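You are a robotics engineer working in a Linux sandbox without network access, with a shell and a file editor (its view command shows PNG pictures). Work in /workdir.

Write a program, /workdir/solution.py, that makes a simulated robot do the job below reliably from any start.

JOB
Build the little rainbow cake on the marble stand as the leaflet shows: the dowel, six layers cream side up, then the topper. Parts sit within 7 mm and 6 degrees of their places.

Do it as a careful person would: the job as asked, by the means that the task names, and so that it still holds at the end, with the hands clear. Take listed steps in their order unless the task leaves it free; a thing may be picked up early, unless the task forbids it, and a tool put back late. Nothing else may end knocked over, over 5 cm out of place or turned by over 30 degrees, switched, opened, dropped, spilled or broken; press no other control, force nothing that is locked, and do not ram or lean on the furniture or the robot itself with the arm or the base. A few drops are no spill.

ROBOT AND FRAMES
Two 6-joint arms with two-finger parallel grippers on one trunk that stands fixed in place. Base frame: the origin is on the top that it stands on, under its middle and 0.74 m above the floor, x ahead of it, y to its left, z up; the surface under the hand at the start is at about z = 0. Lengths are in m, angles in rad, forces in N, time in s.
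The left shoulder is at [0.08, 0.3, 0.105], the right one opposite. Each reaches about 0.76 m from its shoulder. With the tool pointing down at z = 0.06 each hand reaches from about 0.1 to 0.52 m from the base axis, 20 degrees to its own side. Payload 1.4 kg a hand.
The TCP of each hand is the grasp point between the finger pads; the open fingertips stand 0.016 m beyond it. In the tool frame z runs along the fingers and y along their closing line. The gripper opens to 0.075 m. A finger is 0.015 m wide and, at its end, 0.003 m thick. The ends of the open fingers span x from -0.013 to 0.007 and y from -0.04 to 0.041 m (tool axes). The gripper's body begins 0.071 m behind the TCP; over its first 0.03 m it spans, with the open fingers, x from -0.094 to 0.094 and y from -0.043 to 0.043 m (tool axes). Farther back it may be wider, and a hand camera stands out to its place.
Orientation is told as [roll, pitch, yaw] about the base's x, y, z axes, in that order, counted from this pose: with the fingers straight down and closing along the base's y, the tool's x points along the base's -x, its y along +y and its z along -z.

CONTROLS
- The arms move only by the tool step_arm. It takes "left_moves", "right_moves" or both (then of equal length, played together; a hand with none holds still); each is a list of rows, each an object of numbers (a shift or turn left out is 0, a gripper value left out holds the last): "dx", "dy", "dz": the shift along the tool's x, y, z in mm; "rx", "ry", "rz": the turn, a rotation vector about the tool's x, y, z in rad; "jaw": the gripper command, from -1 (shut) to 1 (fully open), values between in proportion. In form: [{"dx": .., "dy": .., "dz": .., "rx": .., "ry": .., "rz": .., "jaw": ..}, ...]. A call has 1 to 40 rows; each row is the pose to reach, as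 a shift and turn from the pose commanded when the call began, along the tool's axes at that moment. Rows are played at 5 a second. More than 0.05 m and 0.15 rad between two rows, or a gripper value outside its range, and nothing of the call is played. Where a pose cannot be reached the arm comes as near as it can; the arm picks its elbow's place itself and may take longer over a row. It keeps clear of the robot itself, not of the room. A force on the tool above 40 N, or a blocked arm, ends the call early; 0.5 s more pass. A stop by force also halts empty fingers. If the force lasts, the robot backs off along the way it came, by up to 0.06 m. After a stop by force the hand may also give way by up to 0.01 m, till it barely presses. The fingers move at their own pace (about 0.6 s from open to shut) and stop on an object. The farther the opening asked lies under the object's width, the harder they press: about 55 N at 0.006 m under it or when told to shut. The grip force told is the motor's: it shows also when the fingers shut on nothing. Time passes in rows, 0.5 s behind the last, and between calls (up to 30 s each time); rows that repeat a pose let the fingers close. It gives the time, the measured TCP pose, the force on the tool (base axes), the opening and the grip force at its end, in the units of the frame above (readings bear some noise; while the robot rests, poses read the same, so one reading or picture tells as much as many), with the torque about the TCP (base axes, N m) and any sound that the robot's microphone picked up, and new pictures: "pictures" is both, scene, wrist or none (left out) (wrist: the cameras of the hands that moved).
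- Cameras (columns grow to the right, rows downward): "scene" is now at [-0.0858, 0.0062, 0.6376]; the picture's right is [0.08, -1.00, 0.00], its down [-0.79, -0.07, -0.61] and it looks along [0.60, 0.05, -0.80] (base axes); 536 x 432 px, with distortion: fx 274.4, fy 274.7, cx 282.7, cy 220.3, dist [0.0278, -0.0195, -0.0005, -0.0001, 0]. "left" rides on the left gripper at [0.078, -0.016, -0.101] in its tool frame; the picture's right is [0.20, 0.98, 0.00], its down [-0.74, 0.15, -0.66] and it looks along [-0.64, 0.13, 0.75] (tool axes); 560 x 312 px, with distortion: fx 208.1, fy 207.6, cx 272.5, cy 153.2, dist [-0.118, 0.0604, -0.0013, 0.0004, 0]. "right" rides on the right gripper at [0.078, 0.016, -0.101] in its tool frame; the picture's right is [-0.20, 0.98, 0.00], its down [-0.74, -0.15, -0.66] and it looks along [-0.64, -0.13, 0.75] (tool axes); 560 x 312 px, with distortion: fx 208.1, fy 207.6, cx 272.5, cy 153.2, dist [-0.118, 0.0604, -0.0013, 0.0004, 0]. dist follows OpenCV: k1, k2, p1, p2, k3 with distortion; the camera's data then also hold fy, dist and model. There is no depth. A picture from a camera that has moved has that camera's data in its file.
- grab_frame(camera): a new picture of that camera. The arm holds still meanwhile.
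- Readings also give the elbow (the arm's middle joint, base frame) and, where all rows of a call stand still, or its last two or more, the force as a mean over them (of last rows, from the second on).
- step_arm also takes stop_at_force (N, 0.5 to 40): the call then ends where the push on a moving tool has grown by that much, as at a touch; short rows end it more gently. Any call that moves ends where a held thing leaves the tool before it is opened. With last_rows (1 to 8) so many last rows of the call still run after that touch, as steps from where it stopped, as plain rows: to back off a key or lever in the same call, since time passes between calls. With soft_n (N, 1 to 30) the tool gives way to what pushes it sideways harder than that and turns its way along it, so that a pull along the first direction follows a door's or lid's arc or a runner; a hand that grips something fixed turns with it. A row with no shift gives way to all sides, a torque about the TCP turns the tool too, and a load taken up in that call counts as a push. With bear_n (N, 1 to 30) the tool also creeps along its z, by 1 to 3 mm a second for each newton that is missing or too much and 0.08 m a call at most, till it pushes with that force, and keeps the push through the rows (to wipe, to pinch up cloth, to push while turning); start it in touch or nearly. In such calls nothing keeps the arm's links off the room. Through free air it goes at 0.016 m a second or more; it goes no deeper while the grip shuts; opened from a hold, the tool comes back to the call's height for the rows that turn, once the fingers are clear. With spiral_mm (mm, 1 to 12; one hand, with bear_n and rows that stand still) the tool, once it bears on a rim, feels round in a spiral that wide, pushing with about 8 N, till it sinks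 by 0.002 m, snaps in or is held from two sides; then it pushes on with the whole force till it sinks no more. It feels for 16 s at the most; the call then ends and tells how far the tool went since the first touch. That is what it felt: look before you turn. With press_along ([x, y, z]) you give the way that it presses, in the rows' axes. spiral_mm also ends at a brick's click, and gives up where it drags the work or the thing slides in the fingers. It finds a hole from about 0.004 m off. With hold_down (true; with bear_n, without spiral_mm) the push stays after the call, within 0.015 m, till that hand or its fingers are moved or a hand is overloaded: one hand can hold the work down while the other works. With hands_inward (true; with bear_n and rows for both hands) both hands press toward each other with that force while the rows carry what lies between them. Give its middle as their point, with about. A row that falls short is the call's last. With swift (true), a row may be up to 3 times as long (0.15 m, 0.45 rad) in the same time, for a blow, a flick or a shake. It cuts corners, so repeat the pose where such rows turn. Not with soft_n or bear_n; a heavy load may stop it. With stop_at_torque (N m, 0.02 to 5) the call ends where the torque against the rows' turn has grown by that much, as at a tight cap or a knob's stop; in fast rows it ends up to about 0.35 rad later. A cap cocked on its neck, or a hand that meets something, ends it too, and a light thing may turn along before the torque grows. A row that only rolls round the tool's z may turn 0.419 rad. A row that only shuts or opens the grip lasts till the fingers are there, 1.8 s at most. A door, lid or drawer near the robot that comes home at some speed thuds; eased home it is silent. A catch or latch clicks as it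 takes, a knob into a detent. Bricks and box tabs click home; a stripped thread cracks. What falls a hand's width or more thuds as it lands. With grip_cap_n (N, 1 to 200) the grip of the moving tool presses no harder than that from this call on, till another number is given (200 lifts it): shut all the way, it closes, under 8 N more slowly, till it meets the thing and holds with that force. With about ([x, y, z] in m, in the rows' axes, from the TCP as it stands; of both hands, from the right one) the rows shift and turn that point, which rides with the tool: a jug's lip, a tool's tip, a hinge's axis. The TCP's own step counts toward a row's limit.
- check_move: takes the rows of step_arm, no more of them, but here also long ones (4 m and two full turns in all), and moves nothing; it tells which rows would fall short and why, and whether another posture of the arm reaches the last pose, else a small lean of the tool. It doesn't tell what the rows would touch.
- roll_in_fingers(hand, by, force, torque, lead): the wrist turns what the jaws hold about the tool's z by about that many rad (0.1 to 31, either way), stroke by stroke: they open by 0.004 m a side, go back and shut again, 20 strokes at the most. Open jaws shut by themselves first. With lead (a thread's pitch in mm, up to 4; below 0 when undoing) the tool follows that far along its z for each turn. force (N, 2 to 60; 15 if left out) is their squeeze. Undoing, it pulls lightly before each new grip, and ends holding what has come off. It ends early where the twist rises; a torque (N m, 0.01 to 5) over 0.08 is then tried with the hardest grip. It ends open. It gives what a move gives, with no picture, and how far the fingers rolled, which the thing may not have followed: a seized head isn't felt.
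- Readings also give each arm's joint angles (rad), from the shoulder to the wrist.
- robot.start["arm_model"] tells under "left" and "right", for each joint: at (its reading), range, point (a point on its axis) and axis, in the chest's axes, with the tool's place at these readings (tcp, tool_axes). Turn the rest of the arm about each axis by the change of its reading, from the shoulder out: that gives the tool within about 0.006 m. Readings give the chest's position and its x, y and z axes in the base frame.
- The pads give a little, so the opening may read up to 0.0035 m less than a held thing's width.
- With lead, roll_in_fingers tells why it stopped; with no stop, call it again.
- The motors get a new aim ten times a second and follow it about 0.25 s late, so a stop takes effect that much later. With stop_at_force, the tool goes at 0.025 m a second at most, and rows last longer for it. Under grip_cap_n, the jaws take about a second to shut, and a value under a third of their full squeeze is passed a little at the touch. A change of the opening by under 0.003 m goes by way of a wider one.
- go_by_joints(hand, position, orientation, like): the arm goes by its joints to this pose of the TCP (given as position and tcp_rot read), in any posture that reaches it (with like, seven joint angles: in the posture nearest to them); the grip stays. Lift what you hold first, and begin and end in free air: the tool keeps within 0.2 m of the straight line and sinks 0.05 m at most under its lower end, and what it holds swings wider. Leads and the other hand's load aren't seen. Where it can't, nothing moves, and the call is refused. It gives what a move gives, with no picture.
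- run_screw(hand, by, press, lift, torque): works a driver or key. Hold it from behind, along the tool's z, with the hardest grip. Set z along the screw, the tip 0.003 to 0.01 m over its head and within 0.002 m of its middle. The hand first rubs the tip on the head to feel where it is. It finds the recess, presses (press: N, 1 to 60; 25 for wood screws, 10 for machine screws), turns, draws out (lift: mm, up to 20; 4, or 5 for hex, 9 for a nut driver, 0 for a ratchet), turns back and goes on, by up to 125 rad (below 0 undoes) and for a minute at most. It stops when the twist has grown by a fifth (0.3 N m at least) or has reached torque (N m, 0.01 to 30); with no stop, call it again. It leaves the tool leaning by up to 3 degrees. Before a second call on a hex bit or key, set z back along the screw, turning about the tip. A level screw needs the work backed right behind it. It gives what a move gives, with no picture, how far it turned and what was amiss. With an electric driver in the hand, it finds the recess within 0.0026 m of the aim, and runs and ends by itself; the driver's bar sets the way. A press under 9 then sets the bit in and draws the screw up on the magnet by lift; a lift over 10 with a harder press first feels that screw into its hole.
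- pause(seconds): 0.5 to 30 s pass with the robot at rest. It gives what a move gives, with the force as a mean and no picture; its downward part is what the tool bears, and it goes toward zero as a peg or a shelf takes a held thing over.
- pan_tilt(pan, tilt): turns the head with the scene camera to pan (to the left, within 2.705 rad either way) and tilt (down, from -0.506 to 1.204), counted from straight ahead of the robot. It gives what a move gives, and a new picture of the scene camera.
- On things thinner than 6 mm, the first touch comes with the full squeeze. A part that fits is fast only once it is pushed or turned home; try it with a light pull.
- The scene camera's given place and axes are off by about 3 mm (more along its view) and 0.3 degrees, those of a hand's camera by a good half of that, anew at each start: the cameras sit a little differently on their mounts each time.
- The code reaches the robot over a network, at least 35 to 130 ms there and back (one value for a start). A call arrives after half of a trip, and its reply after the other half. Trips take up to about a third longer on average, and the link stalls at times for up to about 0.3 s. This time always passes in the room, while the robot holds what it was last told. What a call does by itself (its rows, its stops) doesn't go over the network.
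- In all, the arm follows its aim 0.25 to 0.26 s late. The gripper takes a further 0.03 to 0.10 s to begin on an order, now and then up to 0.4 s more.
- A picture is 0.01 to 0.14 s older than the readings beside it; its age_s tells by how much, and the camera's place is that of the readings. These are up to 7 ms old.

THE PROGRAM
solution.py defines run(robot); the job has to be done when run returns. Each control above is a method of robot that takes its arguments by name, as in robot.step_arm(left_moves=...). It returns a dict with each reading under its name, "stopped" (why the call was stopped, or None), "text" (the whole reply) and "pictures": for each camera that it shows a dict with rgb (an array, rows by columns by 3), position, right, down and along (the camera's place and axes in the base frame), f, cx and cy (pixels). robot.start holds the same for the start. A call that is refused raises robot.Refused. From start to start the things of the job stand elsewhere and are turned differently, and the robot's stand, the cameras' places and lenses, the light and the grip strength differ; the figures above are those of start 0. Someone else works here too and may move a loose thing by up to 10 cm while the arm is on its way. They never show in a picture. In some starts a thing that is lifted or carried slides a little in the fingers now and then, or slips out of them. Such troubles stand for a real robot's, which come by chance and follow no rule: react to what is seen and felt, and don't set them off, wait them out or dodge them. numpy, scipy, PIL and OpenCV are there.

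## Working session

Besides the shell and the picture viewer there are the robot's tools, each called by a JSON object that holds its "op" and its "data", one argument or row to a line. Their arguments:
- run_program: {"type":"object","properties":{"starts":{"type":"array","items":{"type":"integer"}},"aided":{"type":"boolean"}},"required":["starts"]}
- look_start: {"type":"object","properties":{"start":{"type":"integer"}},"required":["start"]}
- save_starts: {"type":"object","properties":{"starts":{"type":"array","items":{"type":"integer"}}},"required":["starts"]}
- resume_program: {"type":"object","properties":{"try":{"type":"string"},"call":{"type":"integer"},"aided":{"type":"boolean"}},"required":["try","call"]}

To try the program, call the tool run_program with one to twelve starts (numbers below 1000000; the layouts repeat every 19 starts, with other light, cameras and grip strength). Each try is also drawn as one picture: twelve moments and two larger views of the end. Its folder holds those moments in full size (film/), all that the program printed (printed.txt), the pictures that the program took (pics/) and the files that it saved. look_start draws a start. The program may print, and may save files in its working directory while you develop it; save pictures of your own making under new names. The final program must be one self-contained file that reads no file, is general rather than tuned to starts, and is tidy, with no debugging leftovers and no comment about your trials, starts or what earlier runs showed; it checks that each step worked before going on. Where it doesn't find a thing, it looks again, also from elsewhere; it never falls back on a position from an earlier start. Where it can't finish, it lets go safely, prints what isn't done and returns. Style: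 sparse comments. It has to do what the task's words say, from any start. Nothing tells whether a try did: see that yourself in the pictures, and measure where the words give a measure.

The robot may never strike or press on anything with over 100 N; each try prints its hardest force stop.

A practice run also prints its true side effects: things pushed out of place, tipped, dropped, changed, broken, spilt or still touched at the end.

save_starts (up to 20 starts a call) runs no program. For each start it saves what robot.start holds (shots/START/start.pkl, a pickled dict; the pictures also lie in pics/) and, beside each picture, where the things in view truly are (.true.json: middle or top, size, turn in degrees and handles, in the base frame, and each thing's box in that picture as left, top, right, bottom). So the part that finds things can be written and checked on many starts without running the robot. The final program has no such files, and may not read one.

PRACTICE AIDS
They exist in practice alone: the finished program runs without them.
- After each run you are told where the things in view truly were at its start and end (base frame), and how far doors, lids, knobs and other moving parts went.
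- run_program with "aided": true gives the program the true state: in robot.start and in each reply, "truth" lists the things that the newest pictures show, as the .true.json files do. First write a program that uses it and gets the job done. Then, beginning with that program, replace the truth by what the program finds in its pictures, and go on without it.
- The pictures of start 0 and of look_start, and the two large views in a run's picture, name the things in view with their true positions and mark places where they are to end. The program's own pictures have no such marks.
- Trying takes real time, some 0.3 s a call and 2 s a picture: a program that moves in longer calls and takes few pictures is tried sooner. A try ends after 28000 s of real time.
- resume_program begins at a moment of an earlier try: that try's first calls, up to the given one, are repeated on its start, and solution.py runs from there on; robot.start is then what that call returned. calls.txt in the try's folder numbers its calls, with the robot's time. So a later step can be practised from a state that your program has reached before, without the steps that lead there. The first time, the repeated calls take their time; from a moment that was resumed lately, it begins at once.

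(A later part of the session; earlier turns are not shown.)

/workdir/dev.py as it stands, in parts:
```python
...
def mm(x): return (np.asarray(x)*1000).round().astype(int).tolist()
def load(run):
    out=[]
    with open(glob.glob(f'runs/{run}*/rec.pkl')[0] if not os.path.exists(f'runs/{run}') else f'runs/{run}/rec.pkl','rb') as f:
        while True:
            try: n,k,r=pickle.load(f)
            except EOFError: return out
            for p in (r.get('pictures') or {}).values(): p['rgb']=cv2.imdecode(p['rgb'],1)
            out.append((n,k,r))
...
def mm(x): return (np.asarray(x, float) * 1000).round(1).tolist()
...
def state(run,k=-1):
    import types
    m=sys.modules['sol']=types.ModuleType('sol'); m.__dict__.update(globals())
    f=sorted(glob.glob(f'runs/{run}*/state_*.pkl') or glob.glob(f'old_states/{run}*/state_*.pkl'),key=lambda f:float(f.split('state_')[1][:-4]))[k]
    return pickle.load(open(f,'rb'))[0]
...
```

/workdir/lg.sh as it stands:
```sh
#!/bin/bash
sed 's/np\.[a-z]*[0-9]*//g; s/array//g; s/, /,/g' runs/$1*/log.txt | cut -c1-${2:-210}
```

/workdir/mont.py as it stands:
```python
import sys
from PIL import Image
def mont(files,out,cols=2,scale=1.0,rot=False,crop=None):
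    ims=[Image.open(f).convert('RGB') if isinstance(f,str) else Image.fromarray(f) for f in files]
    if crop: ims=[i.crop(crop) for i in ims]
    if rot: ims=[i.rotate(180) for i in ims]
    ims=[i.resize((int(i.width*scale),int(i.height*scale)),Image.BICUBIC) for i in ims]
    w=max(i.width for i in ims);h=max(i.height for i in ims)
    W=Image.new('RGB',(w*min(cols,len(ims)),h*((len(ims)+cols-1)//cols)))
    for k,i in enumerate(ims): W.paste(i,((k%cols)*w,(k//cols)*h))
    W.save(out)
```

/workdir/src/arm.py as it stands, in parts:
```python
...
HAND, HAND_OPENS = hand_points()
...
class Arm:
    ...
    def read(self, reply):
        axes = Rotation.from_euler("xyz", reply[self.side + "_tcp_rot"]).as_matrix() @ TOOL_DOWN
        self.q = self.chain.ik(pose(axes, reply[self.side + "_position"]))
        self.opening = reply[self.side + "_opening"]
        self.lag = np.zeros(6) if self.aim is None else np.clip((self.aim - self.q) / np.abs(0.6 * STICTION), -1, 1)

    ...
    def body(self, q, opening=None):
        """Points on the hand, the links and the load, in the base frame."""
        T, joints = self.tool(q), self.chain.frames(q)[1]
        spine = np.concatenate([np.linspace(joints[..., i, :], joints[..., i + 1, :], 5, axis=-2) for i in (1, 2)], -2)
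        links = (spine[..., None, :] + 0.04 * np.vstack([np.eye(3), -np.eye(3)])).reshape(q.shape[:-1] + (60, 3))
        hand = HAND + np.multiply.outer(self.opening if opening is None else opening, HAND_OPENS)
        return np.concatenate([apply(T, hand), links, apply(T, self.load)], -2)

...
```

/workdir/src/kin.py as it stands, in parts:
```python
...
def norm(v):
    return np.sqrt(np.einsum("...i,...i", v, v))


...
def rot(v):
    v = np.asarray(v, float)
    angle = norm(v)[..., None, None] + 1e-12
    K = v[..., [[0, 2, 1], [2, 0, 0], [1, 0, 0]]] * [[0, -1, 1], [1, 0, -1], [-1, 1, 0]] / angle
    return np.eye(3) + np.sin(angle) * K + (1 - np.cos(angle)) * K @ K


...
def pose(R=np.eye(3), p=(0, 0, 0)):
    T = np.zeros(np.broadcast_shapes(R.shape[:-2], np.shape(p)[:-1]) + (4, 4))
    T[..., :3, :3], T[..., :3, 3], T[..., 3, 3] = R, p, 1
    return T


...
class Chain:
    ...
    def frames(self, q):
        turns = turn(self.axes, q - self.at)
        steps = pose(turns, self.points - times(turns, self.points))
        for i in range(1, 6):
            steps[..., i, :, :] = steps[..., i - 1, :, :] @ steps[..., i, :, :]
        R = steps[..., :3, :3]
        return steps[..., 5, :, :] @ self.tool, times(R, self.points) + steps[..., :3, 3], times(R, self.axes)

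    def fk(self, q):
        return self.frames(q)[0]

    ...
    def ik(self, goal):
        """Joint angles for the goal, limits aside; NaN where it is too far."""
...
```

{"op": "run_program", "data": {
  "starts": [48,40,45,47,49,51,52,54],
  "aided": true
}}

```text
start 48: the program ran to its end; ended at 866 s after 376 calls; force stops 0; side effects: none; picture: runs/030_start48/film.png
truly, at the start (base frame, m): marble cake stand middle [0.187, -0.119, 0.025], turned -1.0 degrees; cake dowel middle [0.451, -0.15, 0.074], turned -90.0 degrees; purple sponge layer middle [0.225, 0.287, 0.017], turned -164.0 degrees; blue sponge layer middle [0.323, -0.126, 0.016], turned 89.0 degrees; green sponge layer middle [0.444, 0.172, 0.017], turned -32.0 degrees; yellow sponge layer middle [0.466, 0.004, 0.016], turned 91.0 degrees; orange sponge layer middle [0.206, 0.071, 0.016], turned -71.0 degrees; red sponge layer middle [0.351, 0.034, 0.016], turned 103.0 degrees; rainbow topper middle [0.516, -0.129, 0.023], turned -151.0 degrees; pink sponge layer middle [0.351, -0.25, 0.016], turned -90.0 degrees; dowel rest middle [0.451, -0.18, 0.023], turned -90.0 degrees; brown sponge layer middle [0.256, -0.25, 0.016], turned -90.0 degrees; rainbow cake leaflet middle [0.628, 0.247, 0.133], turned -89.0 degrees; tea towel middle [0.285, 0.497, 0.021], its own corners [[0.403, 0.516, 0.001], [0.276, 0.57, 0.001], [0.217, 0.429, 0.001], [0.245, 0.386, 0.0]], 22% lying open; grey backdrop board middle [0.341, 0.02, 0.004], turned -90.0 degrees
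truly, at the end (base frame, m): marble cake stand middle [0.187, -0.119, 0.025], turned -1.0 degrees; purple sponge layer middle [0.186, -0.119, 0.05], turned 90.0 degrees; blue sponge layer middle [0.186, -0.118, 0.066], turned 107.0 degrees; green sponge layer middle [0.187, -0.118, 0.082], turned -91.0 degrees; yellow sponge layer middle [0.187, -0.118, 0.098], turned 55.0 degrees; orange sponge layer middle [0.186, -0.117, 0.114], turned -68.0 degrees; red sponge layer middle [0.186, -0.117, 0.13], turned 86.0 degrees; rainbow topper middle [0.186, -0.117, 0.147], turned -124.0 degrees; tea towel middle [0.285, 0.497, 0.021], its own corners [[0.403, 0.516, 0.001], [0.276, 0.57, 0.001], [0.217, 0.429, 0.001], [0.245, 0.386, 0.0]], 22% lying open; brown sponge layer middle [0.256, -0.25, 0.016], turned -90.0 degrees; pink sponge layer middle [0.351, -0.25, 0.016], turned -90.0 degrees; dowel rest middle [0.451, -0.18, 0.023], turned -90.0 degrees; rainbow cake leaflet middle [0.628, 0.247, 0.133], turned -89.0 degrees; grey backdrop board middle [0.341, 0.02, 0.004], turned -90.0 degrees
dowel: test drop
dowel: it does not slide home
dowel: the fingers do not get round it
purple: test drop
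green: test drop
red: test drop
topper: test drop
The cake is built.

start 40: the program ran to its end; ended at 885 s after 351 calls; force stops 0; side effects: none; picture: runs/030_start40/film.png
truly, at the start (base frame, m): marble cake stand middle [0.341, 0.02, 0.025], turned -90.0 degrees; cake dowel middle [0.451, -0.15, 0.074], turned -90.0 degrees; purple sponge layer middle [0.256, 0.298, 0.017], turned 61.0 degrees; blue sponge layer middle [0.516, -0.016, 0.013], turned 122.0 degrees; green sponge layer middle [0.192, 0.098, 0.016], turned 162.0 degrees; yellow sponge layer middle [0.587, -0.161, 0.008], turned 108.0 degrees; orange sponge layer middle [0.195, 0.006, 0.016], turned 170.0 degrees; red sponge layer middle [0.342, 0.183, 0.017], turned -134.0 degrees; rainbow topper middle [0.391, -0.15, 0.039], turned -131.0 degrees; pink sponge layer middle [0.351, -0.25, 0.016], turned -90.0 degrees; dowel rest middle [0.451, -0.18, 0.023], turned -90.0 degrees; brown sponge layer middle [0.256, -0.25, 0.016], turned -90.0 degrees; rainbow cake leaflet middle [0.616, 0.26, 0.133], turned -90.0 degrees; tea towel middle [0.284, 0.496, 0.021], its own corners [[0.403, 0.516, 0.001], [0.276, 0.57, 0.001], [0.216, 0.429, 0.001], [0.245, 0.386, 0.0]], 22% lying open; grey backdrop board middle [0.341, 0.02, 0.004], turned -90.0 degrees
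truly, at the end (base frame, m): marble cake stand middle [0.341, 0.02, 0.025], turned -90.0 degrees; purple sponge layer middle [0.341, 0.02, 0.05], turned 75.0 degrees; blue sponge layer middle [0.341, 0.021, 0.066], turned 150.0 degrees; green sponge layer middle [0.341, 0.022, 0.082], turned 137.0 degrees; yellow sponge layer middle [0.342, 0.022, 0.098], turned 100.0 degrees; orange sponge layer middle [0.343, 0.023, 0.114], turned 173.0 degrees; red sponge layer middle [0.343, 0.023, 0.13], turned -157.0 degrees; rainbow topper middle [0.343, 0.023, 0.148], turned -119.0 degrees; tea towel middle [0.283, 0.496, 0.02], its own corners [[0.403, 0.516, 0.001], [0.276, 0.571, 0.001], [0.215, 0.428, 0.001], [0.244, 0.386, 0.0]], 23% lying open; pink sponge layer middle [0.351, -0.25, 0.016], turned -90.0 degrees; brown sponge layer middle [0.256, -0.25, 0.016], turned -90.0 degrees; dowel rest middle [0.451, -0.18, 0.023], turned -90.0 degrees; rainbow cake leaflet middle [0.616, 0.26, 0.133], turned -90.0 degrees; grey backdrop board middle [0.341, 0.02, 0.004], turned -90.0 degrees
purple: test drop
purple: the fingers do not get round it
purple: the hands' cameras disagree on where it is
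purple: the hands' cameras disagree on where it is
green: test drop
orange: test drop
topper: test drop
The cake is built.

start 45: the program ran to its end; ended at 743 s after 153 calls; force stops 0; side effects: none; picture: runs/030_start45/film.png
truly, at the start (base frame, m): marble cake stand middle [0.336, 0.055, 0.025], turned -89.0 degrees; cake dowel middle [0.448, -0.114, 0.074], turned -89.0 degrees; purple sponge layer middle [0.232, 0.302, 0.016], turned -38.0 degrees; blue sponge layer middle [0.37, 0.203, 0.016], turned 86.0 degrees; green sponge layer middle [0.458, 0.381, 0.016], turned -64.0 degrees; yellow sponge layer middle [0.208, -0.097, 0.016], turned 104.0 degrees; orange sponge layer middle [0.202, 0.13, 0.016], turned 102.0 degrees; red sponge layer middle [0.504, 0.027, 0.014], turned -103.0 degrees; rainbow topper middle [0.39, -0.093, 0.039], turned 131.0 degrees; pink sponge layer middle [0.349, -0.215, 0.016], turned -89.0 degrees; dowel rest middle [0.448, -0.144, 0.023], turned -89.0 degrees; brown sponge layer middle [0.254, -0.216, 0.016], turned -89.0 degrees; rainbow cake leaflet middle [0.615, 0.345, 0.133], turned -90.0 degrees; grey backdrop board middle [0.336, 0.055, 0.004], turned -89.0 degrees; tea towel middle [0.285, 0.547, 0.022], its own corners [[0.403, 0.566, 0.001], [0.276, 0.62, 0.001], [0.218, 0.479, 0.001], [0.244, 0.437, 0.001]], 22% lying open
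truly, at the end (base frame, m): marble cake stand middle [0.336, 0.055, 0.025], turned -89.0 degrees; cake dowel middle [0.336, 0.055, 0.078], turned -68.0 degrees; purple sponge layer middle [0.287, 0.124, 0.035], turned -139.0 degrees; blue sponge layer middle [0.37, 0.203, 0.016], turned 86.0 degrees; green sponge layer middle [0.458, 0.381, 0.016], turned -64.0 degrees; yellow sponge layer middle [0.208, -0.097, 0.016], turned 104.0 degrees; orange sponge layer middle [0.202, 0.13, 0.016], turned 102.0 degrees; red sponge layer middle [0.504, 0.027, 0.014], turned -103.0 degrees; rainbow topper middle [0.39, -0.093, 0.039], turned 131.0 degrees; tea towel middle [0.285, 0.547, 0.022], its own corners [[0.403, 0.566, 0.001], [0.276, 0.62, 0.001], [0.218, 0.479, 0.001], [0.244, 0.437, 0.001]], 22% lying open; brown sponge layer middle [0.254, -0.216, 0.016], turned -89.0 degrees; pink sponge layer middle [0.349, -0.215, 0.016], turned -89.0 degrees; rainbow cake leaflet middle [0.615, 0.345, 0.133], turned -90.0 degrees; dowel rest middle [0.449, -0.144, 0.023], turned -90.0 degrees; grey backdrop board middle [0.336, 0.055, 0.004], turned -89.0 degrees
purple: test drop
purple: it is not where it was
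purple: it is not where it was
purple: it is nowhere to be seen
purple: it is not where it was
purple: it is not where it was
purple: it is not where it was
purple: it is not where it was
purple: it is not where it was
purple: it is not where it was
purple: it is not where it was
purple: it is not where it was
Not put in place: purple, blue, green, yellow, orange, red, topper

start 47: the program ran to its end; ended at 971 s after 362 calls; force stops 0; side effects: none; picture: runs/030_start47/film.png
truly, at the start (base frame, m): marble cake stand middle [0.284, -0.048, 0.025], turned 15.0 degrees; cake dowel middle [0.442, -0.243, 0.074], turned -90.0 degrees; purple sponge layer middle [0.24, 0.23, 0.016], turned -178.0 degrees; blue sponge layer middle [0.156, -0.229, 0.013], turned -161.0 degrees; green sponge layer middle [0.354, 0.23, 0.016], turned 51.0 degrees; yellow sponge layer middle [0.328, -0.242, 0.016], turned 116.0 degrees; orange sponge layer middle [0.222, 0.128, 0.016], turned 158.0 degrees; red sponge layer middle [0.462, -0.031, 0.016], turned -97.0 degrees; rainbow topper middle [0.54, -0.098, 0.023], turned -58.0 degrees; dowel rest middle [0.442, -0.272, 0.023], turned -91.0 degrees; pink sponge layer middle [0.341, -0.341, 0.016], turned -91.0 degrees; brown sponge layer middle [0.246, -0.341, 0.016], turned -91.0 degrees; tea towel middle [0.286, 0.447, 0.022], its own corners [[0.403, 0.466, 0.001], [0.276, 0.52, 0.001], [0.218, 0.379, 0.001], [0.245, 0.336, 0.001]], 22% lying open; rainbow cake leaflet middle [0.634, 0.254, 0.133], turned -90.0 degrees; grey backdrop board middle [0.333, -0.071, 0.004], turned -91.0 degrees
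truly, at the end (base frame, m): marble cake stand middle [0.284, -0.048, 0.025], turned 15.0 degrees; purple sponge layer middle [0.284, -0.048, 0.05], turned 82.0 degrees; blue sponge layer middle [0.284, -0.048, 0.066], turned 143.0 degrees; green sponge layer middle [0.284, -0.048, 0.082], turned -7.0 degrees; yellow sponge layer middle [0.284, -0.047, 0.098], turned 148.0 degrees; orange sponge layer middle [0.285, -0.047, 0.114], turned 178.0 degrees; red sponge layer middle [0.286, -0.047, 0.13], turned -108.0 degrees; rainbow topper middle [0.286, -0.046, 0.157], turned -34.0 degrees; grey backdrop board middle [0.333, -0.071, 0.004], turned -91.0 degrees; brown sponge layer middle [0.246, -0.341, 0.016], turned -91.0 degrees; pink sponge layer middle [0.341, -0.341, 0.016], turned -91.0 degrees; dowel rest middle [0.443, -0.274, 0.023], turned -91.0 degrees; rainbow cake leaflet middle [0.634, 0.254, 0.133], turned -90.0 degrees; tea towel middle [0.286, 0.447, 0.022], its own corners [[0.403, 0.466, 0.001], [0.276, 0.52, 0.001], [0.218, 0.379, 0.001], [0.245, 0.336, 0.001]], 22% lying open
truly, parts that move: door lever turns from 0 (shut) to 40 (open) degrees: -0 at the start, -0 to -0 on the way, -0 at the end
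purple: test drop
blue: test drop
yellow: test drop
topper: test drop
topper: it is not where it was
topper: it is not where it was
topper: it is not where it was
topper: it is not where it was
topper: it is not where it was
topper: it is not where it was
topper: it is not where it was
topper: it is not where it was
topper: it is nowhere to be seen
topper: it is not where it was
.py", line 2101, in run
    Baker(robot).build()
    ~~~~~~~~~~~~~~~~~~^^
  File "solution.py", line 2078, in build
    while ready and self.placed < len(self.parts) and self.add(self.parts[self.placed]):
                                                      ~~~~~~~~^^^^^^^^^^^^^^^^^^^^^^^^^
  File "solution.py", line 2061, in add
    trouble_hook(self)
    ~~~~~~~~~~~~^^^^^^
  File "solution.py", line 2163, in trouble_hook
    if _TROUBLES[0] >= _MAXT: raise RuntimeError('too many troubles')
                              ^^^^^^^^^^^^^^^^^^^^^^^^^^^^^^^^^^^^^^^
RuntimeError: too many troubles

start 49: the program ran to its end; ended at 800 s after 315 calls; force stops 0; side effects: none; picture: runs/030_start49/film.png
truly, at the start (base frame, m): marble cake stand middle [0.237, -0.067, 0.025], turned 117.0 degrees; cake dowel middle [0.4, -0.215, 0.074], turned -90.0 degrees; purple sponge layer middle [0.218, 0.237, 0.016], turned 23.0 degrees; blue sponge layer middle [0.501, -0.09, 0.008], turned -104.0 degrees; green sponge layer middle [0.351, 0.211, 0.016], turned -48.0 degrees; yellow sponge layer middle [0.409, 0.025, 0.016], turned -121.0 degrees; orange sponge layer middle [0.354, 0.117, 0.016], turned -159.0 degrees; red sponge layer middle [0.188, 0.107, 0.016], turned 131.0 degrees; rainbow topper middle [0.495, -0.288, 0.02], turned -39.0 degrees; dowel rest middle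 [0.4, -0.245, 0.023], turned -90.0 degrees; pink sponge layer middle [0.3, -0.315, 0.016], turned -90.0 degrees; rainbow cake leaflet middle [0.575, 0.217, 0.133], turned -92.0 degrees; brown sponge layer middle [0.205, -0.315, 0.016], turned -90.0 degrees; tea towel middle [0.236, 0.447, 0.022], its own corners [[0.353, 0.466, 0.001], [0.226, 0.52, 0.001], [0.168, 0.379, 0.001], [0.195, 0.337, 0.001]], 22% lying open; grey backdrop board middle [0.289, -0.045, 0.004], turned -90.0 degrees
truly, at the end (base frame, m): marble cake stand middle [0.237, -0.067, 0.025], turned 117.0 degrees; cake dowel middle [0.238, -0.068, 0.078], turned 148.0 degrees; purple sponge layer middle [0.238, -0.067, 0.05], turned -86.0 degrees; blue sponge layer middle [0.238, -0.069, 0.066], turned -62.0 degrees; green sponge layer middle [0.238, -0.068, 0.082], turned -48.0 degrees; yellow sponge layer middle [0.239, -0.068, 0.098], turned -146.0 degrees; orange sponge layer middle [0.24, -0.068, 0.114], turned -152.0 degrees; red sponge layer middle [0.24, -0.067, 0.13], turned 154.0 degrees; rainbow topper middle [0.24, -0.068, 0.147], turned -76.0 degrees; tea towel middle [0.236, 0.447, 0.022], its own corners [[0.353, 0.466, 0.001], [0.226, 0.52, 0.001], [0.168, 0.379, 0.001], [0.195, 0.337, 0.001]], 22% lying open; pink sponge layer middle [0.3, -0.315, 0.016], turned -90.0 degrees; brown sponge layer middle [0.205, -0.315, 0.016], turned -90.0 degrees; dowel rest middle [0.4, -0.245, 0.023], turned -90.0 degrees; rainbow cake leaflet middle [0.575, 0.217, 0.133], turned -92.0 degrees; grey backdrop board middle [0.289, -0.045, 0.004], turned -90.0 degrees
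dowel: test drop
green: test drop
orange: test drop
red: test drop
topper: test drop
The cake is built.

start 51: the program ran to its end; ended at 102 s after 54 calls; force stops 0; side effects: cake purple is still touched; picture: runs/030_start51/film.png
truly, at the start (base frame, m): marble cake stand middle [0.351, -0.038, 0.025], turned -84.0 degrees; cake dowel middle [0.401, -0.2, 0.074], turned -90.0 degrees; purple sponge layer middle [0.192, 0.226, 0.017], turned 136.0 degrees; blue sponge layer middle [0.517, -0.209, 0.008], turned -87.0 degrees; green sponge layer middle [0.387, 0.142, 0.017], turned -2.0 degrees; yellow sponge layer middle [0.159, -0.202, 0.016], turned -132.0 degrees; orange sponge layer middle [0.183, -0.072, 0.016], turned 79.0 degrees; red sponge layer middle [0.228, 0.107, 0.017], turned 179.0 degrees; rainbow topper middle [0.313, -0.171, 0.039], turned 30.0 degrees; dowel rest middle [0.401, -0.23, 0.023], turned -90.0 degrees; pink sponge layer middle [0.301, -0.3, 0.016], turned -90.0 degrees; rainbow cake leaflet middle [0.573, 0.216, 0.133], turned -87.0 degrees; brown sponge layer middle [0.206, -0.3, 0.016], turned -90.0 degrees; tea towel middle [0.235, 0.447, 0.021], its own corners [[0.353, 0.466, 0.001], [0.226, 0.52, 0.001], [0.167, 0.379, 0.001], [0.195, 0.336, 0.0]], 22% lying open; grey backdrop board middle [0.291, -0.03, 0.004], turned -90.0 degrees
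truly, at the end (base frame, m): marble cake stand middle [0.351, -0.038, 0.025], turned -84.0 degrees; cake dowel middle [0.351, -0.038, 0.078], turned -64.0 degrees; purple sponge layer middle [0.194, 0.227, 0.039], turned 137.0 degrees; blue sponge layer middle [0.517, -0.209, 0.008], turned -87.0 degrees; green sponge layer middle [0.387, 0.142, 0.017], turned -2.0 degrees; yellow sponge layer middle [0.159, -0.202, 0.016], turned -132.0 degrees; orange sponge layer middle [0.183, -0.072, 0.016], turned 79.0 degrees; red sponge layer middle [0.228, 0.107, 0.017], turned 179.0 degrees; rainbow topper middle [0.313, -0.171, 0.039], turned 30.0 degrees; tea towel middle [0.234, 0.447, 0.021], its own corners [[0.353, 0.466, 0.001], [0.226, 0.52, 0.001], [0.167, 0.379, 0.001], [0.195, 0.336, 0.0]], 22% lying open; rainbow cake leaflet middle [0.573, 0.216, 0.133], turned -87.0 degrees; grey backdrop board middle [0.291, -0.03, 0.004], turned -90.0 degrees
purple: a move fell short
purple: a move fell short
purple: a move fell short
purple: a move fell short
purple: a move fell short
purple: a move fell short
purple: a move fell short
purple: a move fell short
purple: a move fell short
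purple: a move fell short
purple: a move fell short
purple: a move fell short
a move fell short
a move fell short
a move fell short
Not put in place: purple, blue, green, yellow, orange, red, topper

start 52: the program ran to its end; ended at 1067 s after 337 calls; force stops 0; side effects: none; picture: runs/030_start52/film.png
truly, at the start (base frame, m): marble cake stand middle [0.246, -0.05, 0.025], turned -27.0 degrees; cake dowel middle [0.441, -0.201, 0.074], turned -89.0 degrees; purple sponge layer middle [0.4, 0.24, 0.017], turned 124.0 degrees; blue sponge layer middle [0.455, -0.357, 0.016], turned -79.0 degrees; green sponge layer middle [0.436, 0.039, 0.016], turned 124.0 degrees; yellow sponge layer middle [0.149, -0.231, 0.013], turned 10.0 degrees; orange sponge layer middle [0.555, -0.04, 0.008], turned 21.0 degrees; red sponge layer middle [0.217, 0.157, 0.017], turned -107.0 degrees; rainbow topper middle [0.549, -0.213, 0.02], turned -76.0 degrees; pink sponge layer middle [0.342, -0.302, 0.016], turned -89.0 degrees; dowel rest middle [0.441, -0.231, 0.023], turned -89.0 degrees; brown sponge layer middle [0.247, -0.303, 0.016], turned -89.0 degrees; tea towel middle [0.285, 0.447, 0.021], its own corners [[0.403, 0.466, 0.001], [0.276, 0.52, 0.001], [0.218, 0.379, 0.001], [0.245, 0.336, 0.0]], 22% lying open; rainbow cake leaflet middle [0.618, 0.231, 0.133], turned -91.0 degrees; grey backdrop board middle [0.329, -0.032, 0.004], turned -89.0 degrees
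truly, at the end (base frame, m): marble cake stand middle [0.246, -0.05, 0.025], turned -27.0 degrees; cake dowel middle [0.246, -0.051, 0.078], turned -147.0 degrees; purple sponge layer middle [0.246, -0.05, 0.05], turned 53.0 degrees; blue sponge layer middle [0.247, -0.051, 0.066], turned -32.0 degrees; green sponge layer middle [0.247, -0.052, 0.082], turned 98.0 degrees; yellow sponge layer middle [0.247, -0.053, 0.098], turned 54.0 degrees; orange sponge layer middle [0.364, 0.208, 0.036], turned 151.0 degrees; red sponge layer middle [0.216, 0.157, 0.017], turned -107.0 degrees; rainbow topper middle [0.549, -0.213, 0.02], turned -76.0 degrees; tea towel middle [0.283, 0.446, 0.02], its own corners [[0.403, 0.466, 0.001], [0.276, 0.521, 0.001], [0.215, 0.379, 0.001], [0.244, 0.336, 0.0]], 22% lying open; brown sponge layer middle [0.247, -0.303, 0.016], turned -89.0 degrees; pink sponge layer middle [0.342, -0.302, 0.016], turned -89.0 degrees; dowel rest middle [0.441, -0.231, 0.023], turned -89.0 degrees; rainbow cake leaflet middle [0.618, 0.231, 0.133], turned -91.0 degrees; grey backdrop board middle [0.329, -0.032, 0.004], turned -89.0 degrees
dowel: test drop
dowel: it cannot be put in place with this grasp
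green: test drop
orange: test drop
orange: it is not where it was
orange: it is not where it was
orange: it is nowhere to be seen
orange: it is not where it was
orange: it is not where it was
orange: it is nowhere to be seen
orange: it is not where it was
orange: it is not where it was
orange: it is nowhere to be seen
Not put in place: orange, red, topper

start 54: the program ran to its end; ended at 340 s after 119 calls; force stops 0; side effects: none; picture: runs/030_start54/film.png
truly, at the start (base frame, m): marble cake stand middle [0.341, -0.13, 0.025], turned -90.0 degrees; cake dowel middle [0.451, -0.3, 0.074], turned -90.0 degrees; purple sponge layer middle [0.251, 0.179, 0.017], turned 12.0 degrees; blue sponge layer middle [0.339, -0.263, 0.016], turned -32.0 degrees; green sponge layer middle [0.362, 0.061, 0.017], turned -178.0 degrees; yellow sponge layer middle [0.192, -0.159, 0.016], turned -75.0 degrees; orange sponge layer middle [0.209, -0.014, 0.017], turned -21.0 degrees; red sponge layer middle [0.444, 0.045, 0.017], turned 38.0 degrees; rainbow topper middle [0.554, -0.164, 0.023], turned 70.0 degrees; dowel rest middle [0.451, -0.33, 0.023], turned -90.0 degrees; tea towel middle [0.285, 0.347, 0.021], its own corners [[0.403, 0.366, 0.001], [0.276, 0.42, 0.001], [0.218, 0.279, 0.001], [0.245, 0.236, 0.0]], 22% lying open; pink sponge layer middle [0.351, -0.4, 0.016], turned -90.0 degrees; brown sponge layer middle [0.256, -0.4, 0.016], turned -90.0 degrees; grey backdrop board middle [0.341, -0.13, 0.004], turned -90.0 degrees; rainbow cake leaflet middle [0.623, 0.158, 0.133], turned -90.0 degrees
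truly, at the end (base frame, m): marble cake stand middle [0.29, -0.353, 0.025], turned 26.0 degrees; cake dowel middle [0.107, -0.054, 0.005], turned -117.0 degrees; purple sponge layer middle [0.25, 0.179, 0.017], turned 12.0 degrees; blue sponge layer middle [0.363, -0.388, 0.016], turned -56.0 degrees; green sponge layer middle [0.361, 0.061, 0.017], turned -178.0 degrees; yellow sponge layer middle [0.19, -0.162, 0.016], turned -75.0 degrees; orange sponge layer middle [0.209, -0.014, 0.017], turned -21.0 degrees; red sponge layer middle [0.444, 0.045, 0.017], turned 38.0 degrees; rainbow topper middle [0.554, -0.164, 0.023], turned 70.0 degrees; brown sponge layer middle [0.248, -0.422, 0.016], turned -111.0 degrees; tea towel middle [0.285, 0.347, 0.021], its own corners [[0.403, 0.366, 0.001], [0.276, 0.42, 0.001], [0.218, 0.279, 0.001], [0.245, 0.236, 0.0]], 22% lying open; pink sponge layer middle [0.363, -0.444, 0.016], turned -107.0 degrees; dowel rest middle [0.444, -0.347, 0.023], turned -85.0 degrees; grey backdrop board middle [0.341, -0.13, 0.004], turned -90.0 degrees; rainbow cake leaflet middle [0.623, 0.158, 0.133], turned -90.0 degrees
dowel: test drop
dowel: the right hand does not see its place
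dowel: the hands' cameras disagree on where it is
dowel: the right hand does not see its place
dowel: it cannot be put in place with this grasp
dowel: it is not where it was
dowel: it is not where it was
dowel: its ends are not to be seen
dowel: its ends are not to be seen
dowel: the fingers do not get round it
dowel: it is not where it was
dowel: it is not where it was
Not put in place: dowel, purple, blue, green, yellow, orange, red, topper
```

```bash
cd /workdir; ./lg.sh 030_start51 420 | awk '/choose purple/{f=1} f' | grep -v "CHECKP\|stock\|guesses\|resid" | head -16; echo; ./lg.sh 030_start54 190 | awk '/DROP 0/{f=1} f' | grep -v "CHECKP\|guesses\|resid" | head -64
```

```text
[32 65s] choose purple right 1.54 lean 0.58 width [75.0,56.0] q [ 1.2639  0.803   1.1665  0.6804  1.3407 -0.359 ]
[35 73s] spot [2.8,1.2,-9.2] ([193.3,231.0,9.7],[22.0,-24.0,999.5],0.0) was [193.9,232.5,8.2] ('TRUE',[192,226,17],0,136.0)
[35 73s] choose purple right 0.84 lean 0.58 width [75.0,56.0] q [ 1.2686  0.7594  1.1886  0.6741  1.341  -0.3564]
[37 82s] at grasp [191.6,231.2,7.4] [10.4,-29.4,999.5] 0.78 off [-0.5,1.3,2.1] lag [-2.0,1.8,-15.0,4.5,-3.7,-0.6] ('TRUE',[192,226,17],0,136.0)
[38 83s] opening 54.4 ('TRUE',[194,226,17],0,137.0)
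[39 85s] seat cost 0.45 layover inf
[39 85s] viewpoint left 149 [-0.6,0.24,0.36,0.5,0.05] room 35.8 cos -0.46
[39 85s] way left 18 lack 0.6
[40 90s] NOTE step_arm None ['left hand out of reach,approached as far as the arm can: row 14 (row 14: the arm would meet the other arm; short by 0.024 m and 0.07 rad)']
[40 90s] TROUBLE purple a move fell short ('TRUE',[194,227,38],1,137.0)
[41 91s] NOTE step_arm None ['right hand out of reach,approached as far as the arm can: row 1 (row 1: the arm would meet the other arm; short by 0.004 m and 0.035 rad)']
[41 91s] TROUBLE purple a move fell short ('TRUE',[194,227,38],1,137.0)
[42 92s] NOTE step_arm None ['right hand out of reach,approached as far as the arm can: row 1 (row 1: the arm would meet the other arm; short by 0.004 m and 0.035 rad)']
[42 92s] TROUBLE purple a move fell short ('TRUE',[194,227,39],1,137.0)
[43 93s] NOTE step_arm None ['right hand out of reach,approached as far as the arm can: row 1 (row 1: the arm would meet the other arm; short by 0.004 m and 0.035 rad)']
[43 93s] TROUBLE purple a move fell short ('TRUE',[194,227,39],1,137.0)

[18 44s] DROP 0 [446.0,-308.0,50.4]
[21 48s] TROUBLE dowel test drop ('TRUE',[450,-301,74],1,-92.0)
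[27 58s] stock ([347.5,-127.5,4.0],(0.68)) [596.3,160.0,134.5] ([342.5,-125.0,42.0],(0.91))
[27 58s] seat cost 0.0 layover inf
[27 58s] viewpoint left 767 [-0.2,0.24,0.24,0.5,0.3] room 41.7 cos -0.04
[30 70s]    right held [340.0,-134.6,84.1] [-17.9,65.2,997.7] 0.24 mouth [342.5,-125.0,42.0] [0.0,0.0,1000.0] 0.0
[31 70s]    left held [348.8,-131.3,84.1] [-19.8,64.5,997.7] 0.46 mouth [345.0,-127.9,50.2] [-0.0,-0.0,1000.0] 0.96
[31 70s] offset [4.9,-6.0,33.2] miss [3.2,-7.1] axis [-10.9,46.3] mouth [335.1,-128.6,52.7] ('TRUE',[342,-127,101],1,-61.0) 
[33 76s] TROUBLE dowel the right hand does not see its place ('TRUE',[343,-130,79],2,-62.0)
[38 86s] stock ([347.5,-127.5,4.0],(0.65)) [596.3,160.0,134.5] ([287.5,-347.5,42.0],(0.88))
[38 86s] seat cost 0.2 layover inf
[38 86s] viewpoint left 274 [-0.4,0.22,0.24,0.5,0.3] room 37.2 cos 0.43
[41 99s]    right held [284.0,-352.4,86.6] [-12.9,-17.4,999.8] 0.3 mouth [284.1,-360.2,43.5] [-0.0,0.1,1000.0] 0.8
[42 99s]    left held [293.0,-339.9,85.1] [-0.9,-17.7,999.8] 0.61 mouth [293.0,-354.3,67.2] [0.0,0.0,1000.0] 0.95
[42 99s] TROUBLE dowel the hands' cameras disagree on where it is ('TRUE',[291,-349,102],3,-115.0)
[47 110s] stock ([347.5,-127.5,4.0],(0.64)) [596.3,160.0,134.5] ([290.0,-347.5,42.0],(0.88))
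[47 110s] seat cost 0.16 layover inf
[47 110s] viewpoint left 274 [-0.2,0.24,0.36,0.5,0.3] room 39.5 cos 0.24
[50 124s]    right held [285.3,-356.8,85.1] [6.7,-4.1,1000.0] 0.48 mouth [287.5,-347.5,42.0] [0.0,0.0,1000.0] 0.0
[51 124s]    left held [303.2,-354.3,85.0] [18.6,-2.4,999.8] 0.44 mouth [291.9,-355.3,65.3] [0.0,0.0,1000.0] 0.94
[51 124s] offset [13.4,-10.4,26.5] miss [11.6,-9.8] axis [15.1,11.0] mouth [271.9,-346.3,63.0] ('TRUE',[292,-352,100],2,-94.0) 
[53 130s] TROUBLE dowel the right hand does not see its place ('TRUE',[289,-352,90],1,-94.0)
[58 141s] stock ([347.5,-127.5,4.0],(0.65)) [596.3,160.0,134.5] ([290.0,-347.5,42.0],(0.87))
[58 141s] seat cost 0.17 layover inf
[58 141s] lay down at [90.2,-51.3,4.8] [836.5,-483.0,258.8]
[60 154s] lowered [2.9,0.6,12.4] beyond 5.0
[62 157s] TROUBLE dowel it cannot be put in place with this grasp ('TRUE',[107,-54,5],90,-117.0)
[66 163s] stock ([345.0,-127.5,4.0],(0.64)) [596.3,160.0,134.5] ([290.0,-347.5,42.0],(0.89))
[66 163s] search dowel ([95.0,-50.0,14.0],[0.0,0.0,1000.0]) ('TRUE',[107,-54,5],90,-117.0)
[66 163s] choose dowel right 0.37 lean 0.47 width [38.0,10.0] q [ 1.5286 -0.3662  2.2788  0.7469  1.7523  0.4157]
[68 173s] spot [-0.1,-2.6,-0.6] None was [95.0,-50.0,14.0] ('TRUE',[107,-54,5],90,-117.0)
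[68 173s] TROUBLE dowel it is not where it was ('TRUE',[107,-54,5],90,-117.0)
[72 181s] stock ([345.0,-127.5,4.0],(0.64)) [596.3,160.0,134.5] ([290.0,-347.5,42.0],(0.89))
[72 181s] search dowel ([95.0,-50.0,14.0],[0.0,0.0,1000.0]) ('TRUE',[107,-54,5],90,-117.0)
[72 181s] choose dowel right 0.28 lean 0.58 width [38.0,10.0] q [ 1.2446 -0.2836  2.2219  0.8825  1.0417 -1.064 ]
[74 192s] spot [0.4,-2.0,0.6] None was [95.0,-50.0,14.0] ('TRUE',[107,-54,5],90,-117.0)
[74 192s] TROUBLE dowel it is not where it was ('TRUE',[107,-54,5],90,-117.0)
[78 203s] stock ([345.0,-127.5,4.0],(0.64)) [596.3,160.0,134.5] ([290.0,-347.5,42.0],(0.89))
[78 203s] search dowel ([494.6,-384.5,13.0],[-34.9,999.4,0.0]) ('TRUE',[107,-54,5],90,-117.0)
[78 203s] viewpoint right 869 [-0.8,0.19,0.6,0.5,0.3] room 37.0 cos 0.63
[80 208s] TROUBLE dowel its ends are not to be seen ('TRUE',[107,-54,5],90,-117.0)
[84 214s] stock ([345.0,-127.5,4.0],(0.67)) [596.3,160.0,134.5] ([290.0,-347.5,42.0],(0.9))
[84 214s] search dowel ([494.6,-384.5,13.0],[-34.9,999.4,0.0]) ('TRUE',[107,-54,5],90,-117.0)
[84 214s] viewpoint right 869 [-0.8,0.19,0.6,0.5,0.3] room 37.0 cos 0.63
[86 220s] TROUBLE dowel its ends are not to be seen ('TRUE',[107,-54,5],90,-117.0)
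[90 226s] stock ([345.0,-127.5,4.0],(0.67)) [596.3,160.0,134.5] ([290.0,-347.5,42.0],(0.9))
[90 226s] search dowel ([494.6,-384.5,13.0],[-34.9,999.4,0.0]) ('TRUE',[107,-54,5],90,-117.0)
[90 226s] viewpoint right 869 [-0.8,0.19,0.6,0.25,0.3] room 37.8 cos 0.63
[92 231s] ends right 0.6 0.28 0.0
[92 231s] choose dowel right 7.48 lean 1.83 width [28.0,10.0] q [-0.1063  0.5739  1.4252  1.0616  1.815   1.4447]
[94 258s] spot [-0.0,-0.0,0.0] ([461.9,-258.1,13.0],[78.0,-997.0,0.0],(0.52)) was [476.3,-257.5,13.0] ('TRUE',[107,-54,5],90,-117.0)
[94 258s] choose dowel right 7.54 lean 1.73 width [28.0,10.0] q [-0.1559  0.5567  1.4571  1.0425  1.7069  1.3319]
[96 269s] at grasp [456.9,-258.6,13.0] [96.1,-995.4,0.0] 0.57 off [0.2,-0.4,23.3] lag [3.9,46.1,13.5,-44.8,12.7,12.8] ('TRUE',[107,-54,5],90,-117.0)
[98 276s] at grasp [457.1,-258.5,13.0] [96.1,-995.4,0.0] 0.54 off [-0.9,-0.5,23.6] lag [1.1,47.4,18.5,-35.9,17.1,9.6] ('TRUE',[107,-54,5],90,-117.0)
[100 283s] at grasp [456.4,-258.5,13.0] [100.1,-995.0,0.0] 0.53 off [-0.1,-0.7,23.4] lag [2.3,52.4,16.4,-34.7,22.1,10.5] ('TRUE',[107,-54,5],90,-117.0)
[102 290s] at grasp [456.6,-258.5,13.0] [100.1,-995.0,0.0] 0.52 off [0.4,-0.6,23.3] lag [3.0,55.0,18.2,-34.4,25.3,9.8] ('TRUE',[107,-54,5],90,-117.0)
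[102 290s] TROUBLE dowel the fingers do not get round it ('TRUE',[107,-54,5],90,-117.0)
[108 300s] stock ([345.0,-127.5,4.0],(0.67)) [596.3,160.0,134.5] ([290.0,-347.5,42.0],(0.88))
[108 300s] search dowel ([95.0,-50.0,14.0],[0.0,0.0,1000.0]) ('TRUE',[107,-54,5],90,-117.0)
[108 300s] choose dowel right 0.31 lean 0.58 width [38.0,10.0] q [ 1.2468 -0.2904  2.2248  0.8721  1.0328 -1.0672]
[110 312s] spot [0.0,-0.5,0.3] None was [95.0,-50.0,14.0] ('TRUE',[107,-54,5],90,-117.0)
[110 312s] TROUBLE dowel it is not where it was ('TRUE',[107,-54,5],90,-117.0)
[114 322s] stock ([345.0,-127.5,4.0],(0.64)) [596.3,160.0,134.5] ([290.0,-347.5,42.0],(0.89))
[114 322s] search dowel ([95.0,-50.0,14.0],[0.0,0.0,1000.0]) ('TRUE',[107,-54,5],90,-117.0)
```

View /workdir/runs/030_start54/film.png

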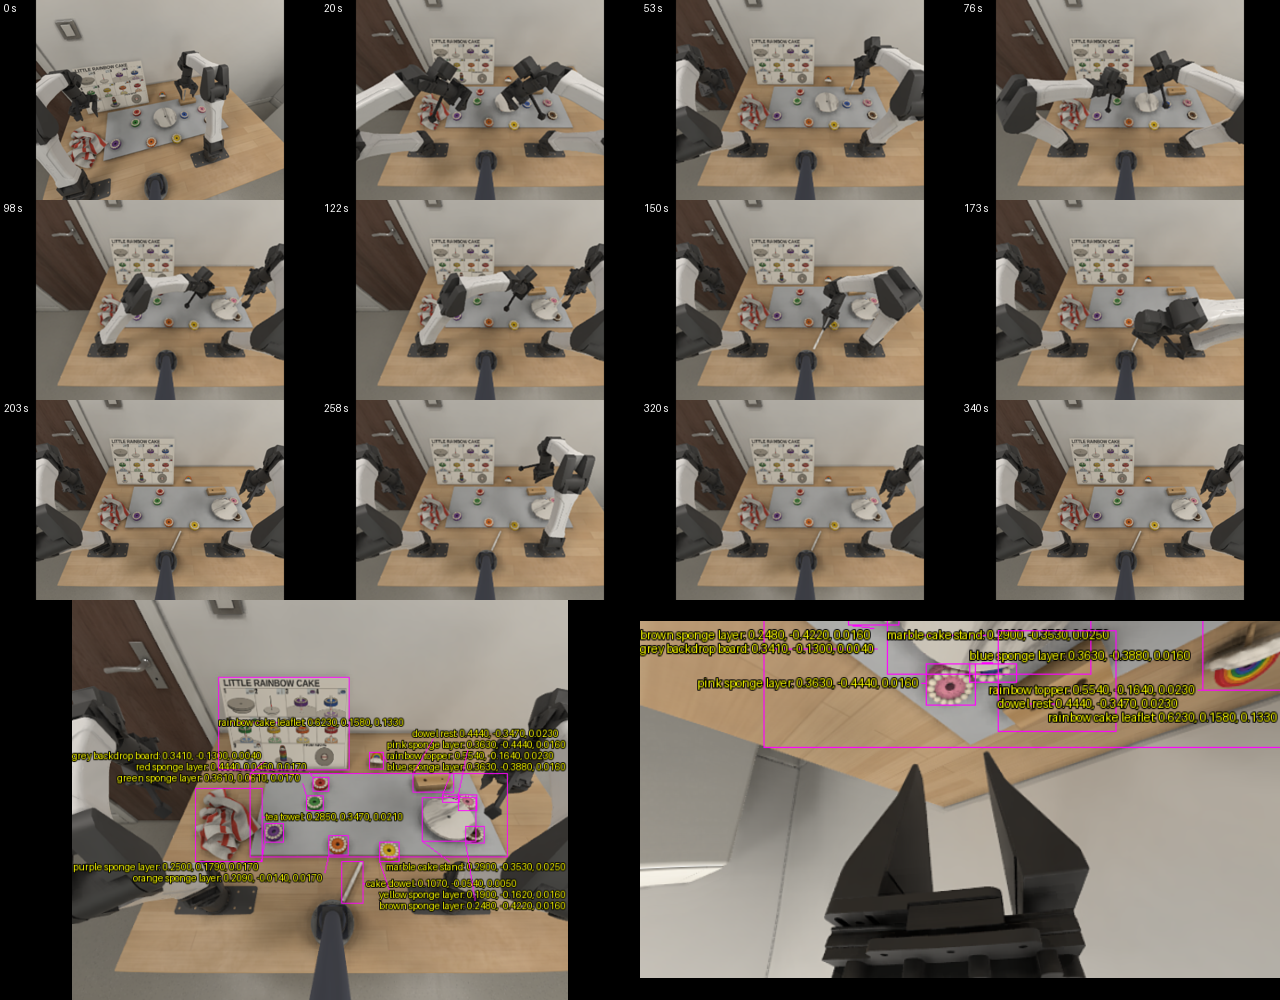

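```bash
cd /workdir && grep -h "would meet" runs/*/log.txt old_states/*/log.txt 2>/dev/null | sed 's/.*(row//' | cut -c1-80 | sort | uniq -c | sort -rn | head; cat > t73.py <<'EOF'
from dev import *
R=load('030_start51'); b=state('030_start51',1); L,Rt=b.arms
for n in (39,40,41,42):
    r=R[n][2]; print(n,r['t'],{k:len(v) for k,v in R[n][1].items()},np.delete(r['left_joint angles'],2),np.delete(r['right_joint angles'],2))
for a in b.arms: a.aim=None; a.read(R[39][2])
T0=L.chain.fk(L.q)
def segd(a,b): return norm(np.linspace(*a,60)[:,None]-np.linspace(*b,60)).min()
for i,row in enumerate(R[40][1]['left_moves']):
    T=T0@pose(rot([row['rx'],row['ry'],row['rz']]),np.array([row['dx'],row['dy'],row['dz']])/1000); q=L.chain.ik(T)
    A,B=L.body(q),Rt.body(Rt.q); d=norm(A[:,None]-B); k=np.unravel_index(d.argmin(),d.shape)
    ja=np.vstack([L.chain.frames(q)[1],L.chain.fk(q)[:3,3]]); jb=np.vstack([Rt.chain.frames(Rt.q)[1],Rt.chain.fk(Rt.q)[:3,3]])
    D=np.array([[segd(ja[u:u+2],jb[v:v+2]) for v in range(6)] for u in range(6)])
    print(i+1,q.round(2),mm(d.min()),k[0]-len(HAND),k[1]-len(HAND),mm(D.min()),np.unravel_index(D.argmin(),D.shape), mm(A[k[0]]))
print(len(HAND)); print(R[40][2]['text'][:900])
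EOF
python3 t73.py | sed 's/np.int64//g'
```

```text
     14  1: the arm would meet the other arm; short by 0.004 m and 0.035 rad)']
      2  9: the arm would meet the robot's body; short by 0.014 m and 0.052 rad)"]
      1  9: the arm would meet the robot's body; short by 0.015 m and 0.07 rad)"]
      1  9: the arm would meet the robot's body; short by 0.012 m and 0.052 rad)"]
      1  9: the arm would meet the other arm; short by 0.013 m and 0.052 rad)']
      1  9: the arm would meet the other arm; short by 0.011 m and 0.035 rad)']
      1  9: the arm would meet the other arm; short by 0.01 m and 0.035 rad)']
      1  8: the arm would meet the robot's body; short by 0.008 m and 0.017 rad)"]
      1  8: the arm would meet the other arm; short by 0.005 m and 0.035 rad)']
      1  5: the arm would meet the robot's body; short by 0.025 m and 0.07 rad)"]
39 85.1 {'right_moves': 7} [-0.436 -0.332  1.906  1.087  1.524  0.047] [ 1.269  0.761  1.096  0.777  1.351 -0.358]
40 90.5 {'left_moves': 19} [ 0.138 -0.152  1.689  1.152  1.384 -0.209] [ 1.269  0.759  1.096  0.777  1.351 -0.358]
41 91.4 {'right_moves': 6} [ 0.14  -0.152  1.688  1.148  1.384 -0.213] [ 1.269  0.759  1.096  0.777  1.351 -0.358]
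42 92.2 {'right_moves': 6} [ 0.141 -0.152  1.688  1.148  1.384 -0.213] [ 1.269  0.759  1.096  0.777  1.351 -0.358]
1 [-0.44 -0.45  1.95  1.16  1.52  0.04] 63.6 6 -72 157.6 ((0), (5)) [92.3, 296.3, 164.8]
2 [-0.44 -0.56  2.    1.23  1.52  0.04] 67.1 6 -72 157.7 ((0), (5)) [86.3, 293.5, 161.1]
3 [-0.45 -0.67  2.04  1.3   1.52  0.04] 70.8 6 -72 157.8 ((0), (5)) [80.8, 290.7, 156.8]
4 [-0.46 -0.79  2.09  1.37  1.51  0.03] 74.7 6 -72 154.4 ((5), (5)) [75.8, 288.1, 151.7]
5 [-0.39 -0.72  2.04  1.34  1.5   0.  ] 73.3 6 -72 151.3 ((5), (5)) [78.3, 291.0, 154.9]
6 [-0.32 -0.65  2.    1.32  1.48 -0.03] 71.7 6 -72 148.2 ((5), (5)) [81.2, 293.6, 157.9]
7 [-0.26 -0.58  1.95  1.29  1.46 -0.06] 67.6 -99 -78 145.5 ((5), (5)) [233.5, 334.9, 186.3]
8 [-0.19 -0.5   1.91  1.27  1.45 -0.08] 64.1 -99 -78 143.4 ((5), (5)) [254.3, 325.6, 190.1]
9 [-0.13 -0.43  1.86  1.24  1.43 -0.11] 65.1 6 -72 142.3 ((5), (5)) [92.3, 298.9, 165.1]
10 [-0.06 -0.36  1.82  1.21  1.41 -0.14] 62.4 6 -72 142.5 ((5), (5)) [96.5, 299.7, 166.9]
11 [ 0.   -0.29  1.77  1.19  1.4  -0.17] 59.4 6 -72 144.4 ((5), (4)) [101.0, 299.9, 168.4]
12 [ 0.07 -0.22  1.73  1.16  1.38 -0.2 ] 56.0 6 -72 148.4 ((5), (4)) [105.5, 299.5, 169.6]
13 [ 0.13 -0.15  1.68  1.13  1.36 -0.23] 52.4 6 -72 149.6 ((0), (5)) [110.0, 298.6, 170.5]
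14 [ 0.2  -0.08  1.64  1.11  1.35 -0.26] 48.5 6 -72 149.0 ((0), (5)) [114.4, 297.0, 171.0]
15 [ 0.26 -0.01  1.59  1.08  1.33 -0.29] 44.3 6 -72 148.6 ((0), (5)) [118.7, 294.9, 171.2]
16 [ 0.33  0.06  1.55  1.05  1.31 -0.32] 39.9 6 -72 148.2 ((0), (5)) [122.8, 292.2, 171.1]
17 [ 0.39  0.13  1.5   1.03  1.3  -0.35] 35.2 6 -72 146.1 ((2), (2)) [126.5, 288.9, 170.6]
18 [ 0.46  0.2   1.46  1.    1.28 -0.38] 30.2 6 -72 131.7 ((2), (2)) [129.9, 285.2, 169.8]
19 [ 0.46  0.2   1.46  1.    1.28 -0.38] 30.2 6 -72 131.7 ((2), (2)) [129.9, 285.2, 169.8]
146
t: 90.5
left_position: [0.3431, 0.2385, 0.2003]
left_tcp_rot: [-0.08, -0.48, -0.372]
left_ft_force: [-4.3, 1.1, -4.6]
left_wrist_torque: [0.07, 0.09, 0.11]
left_opening: 0.0033
left_finger_force: 0.1
left_joint angles: [0.138, -0.152, 0.0, 1.689, 1.152, 1.384, -0.209]
left_elbow: [0.0417, 0.3023, 0.3682]
left hand out of reach, approached as far as the arm can: row 14 (row 14: the arm would meet the other arm; short by 0.024 m and 0.07 rad)
right_position: [0.1987, 0.2168, 0.0557]
right_tcp_rot: [0.011, -0.552, 1.681]
right_ft_force: [0.2, 2.2, -0.4]
right_wrist_torque: [0.04, -0.02, -0.01]
right_opening: 0.0544
right_finger_force: 57.2
right_joint angles: [1.269, 0.759, 0.0, 1.096, 0.777, 1.351, -0.358]
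right_elbow: [0.1191, -0.1074, 0.2956]
left joints allow a turn about the tool's z of: [1.396, 0.0]
chest position: [-0.0001, -0.0001, 0.1052]
chest axes: [[1.0, 0.0, 0.0], [0.0, 1.0, 0.
```

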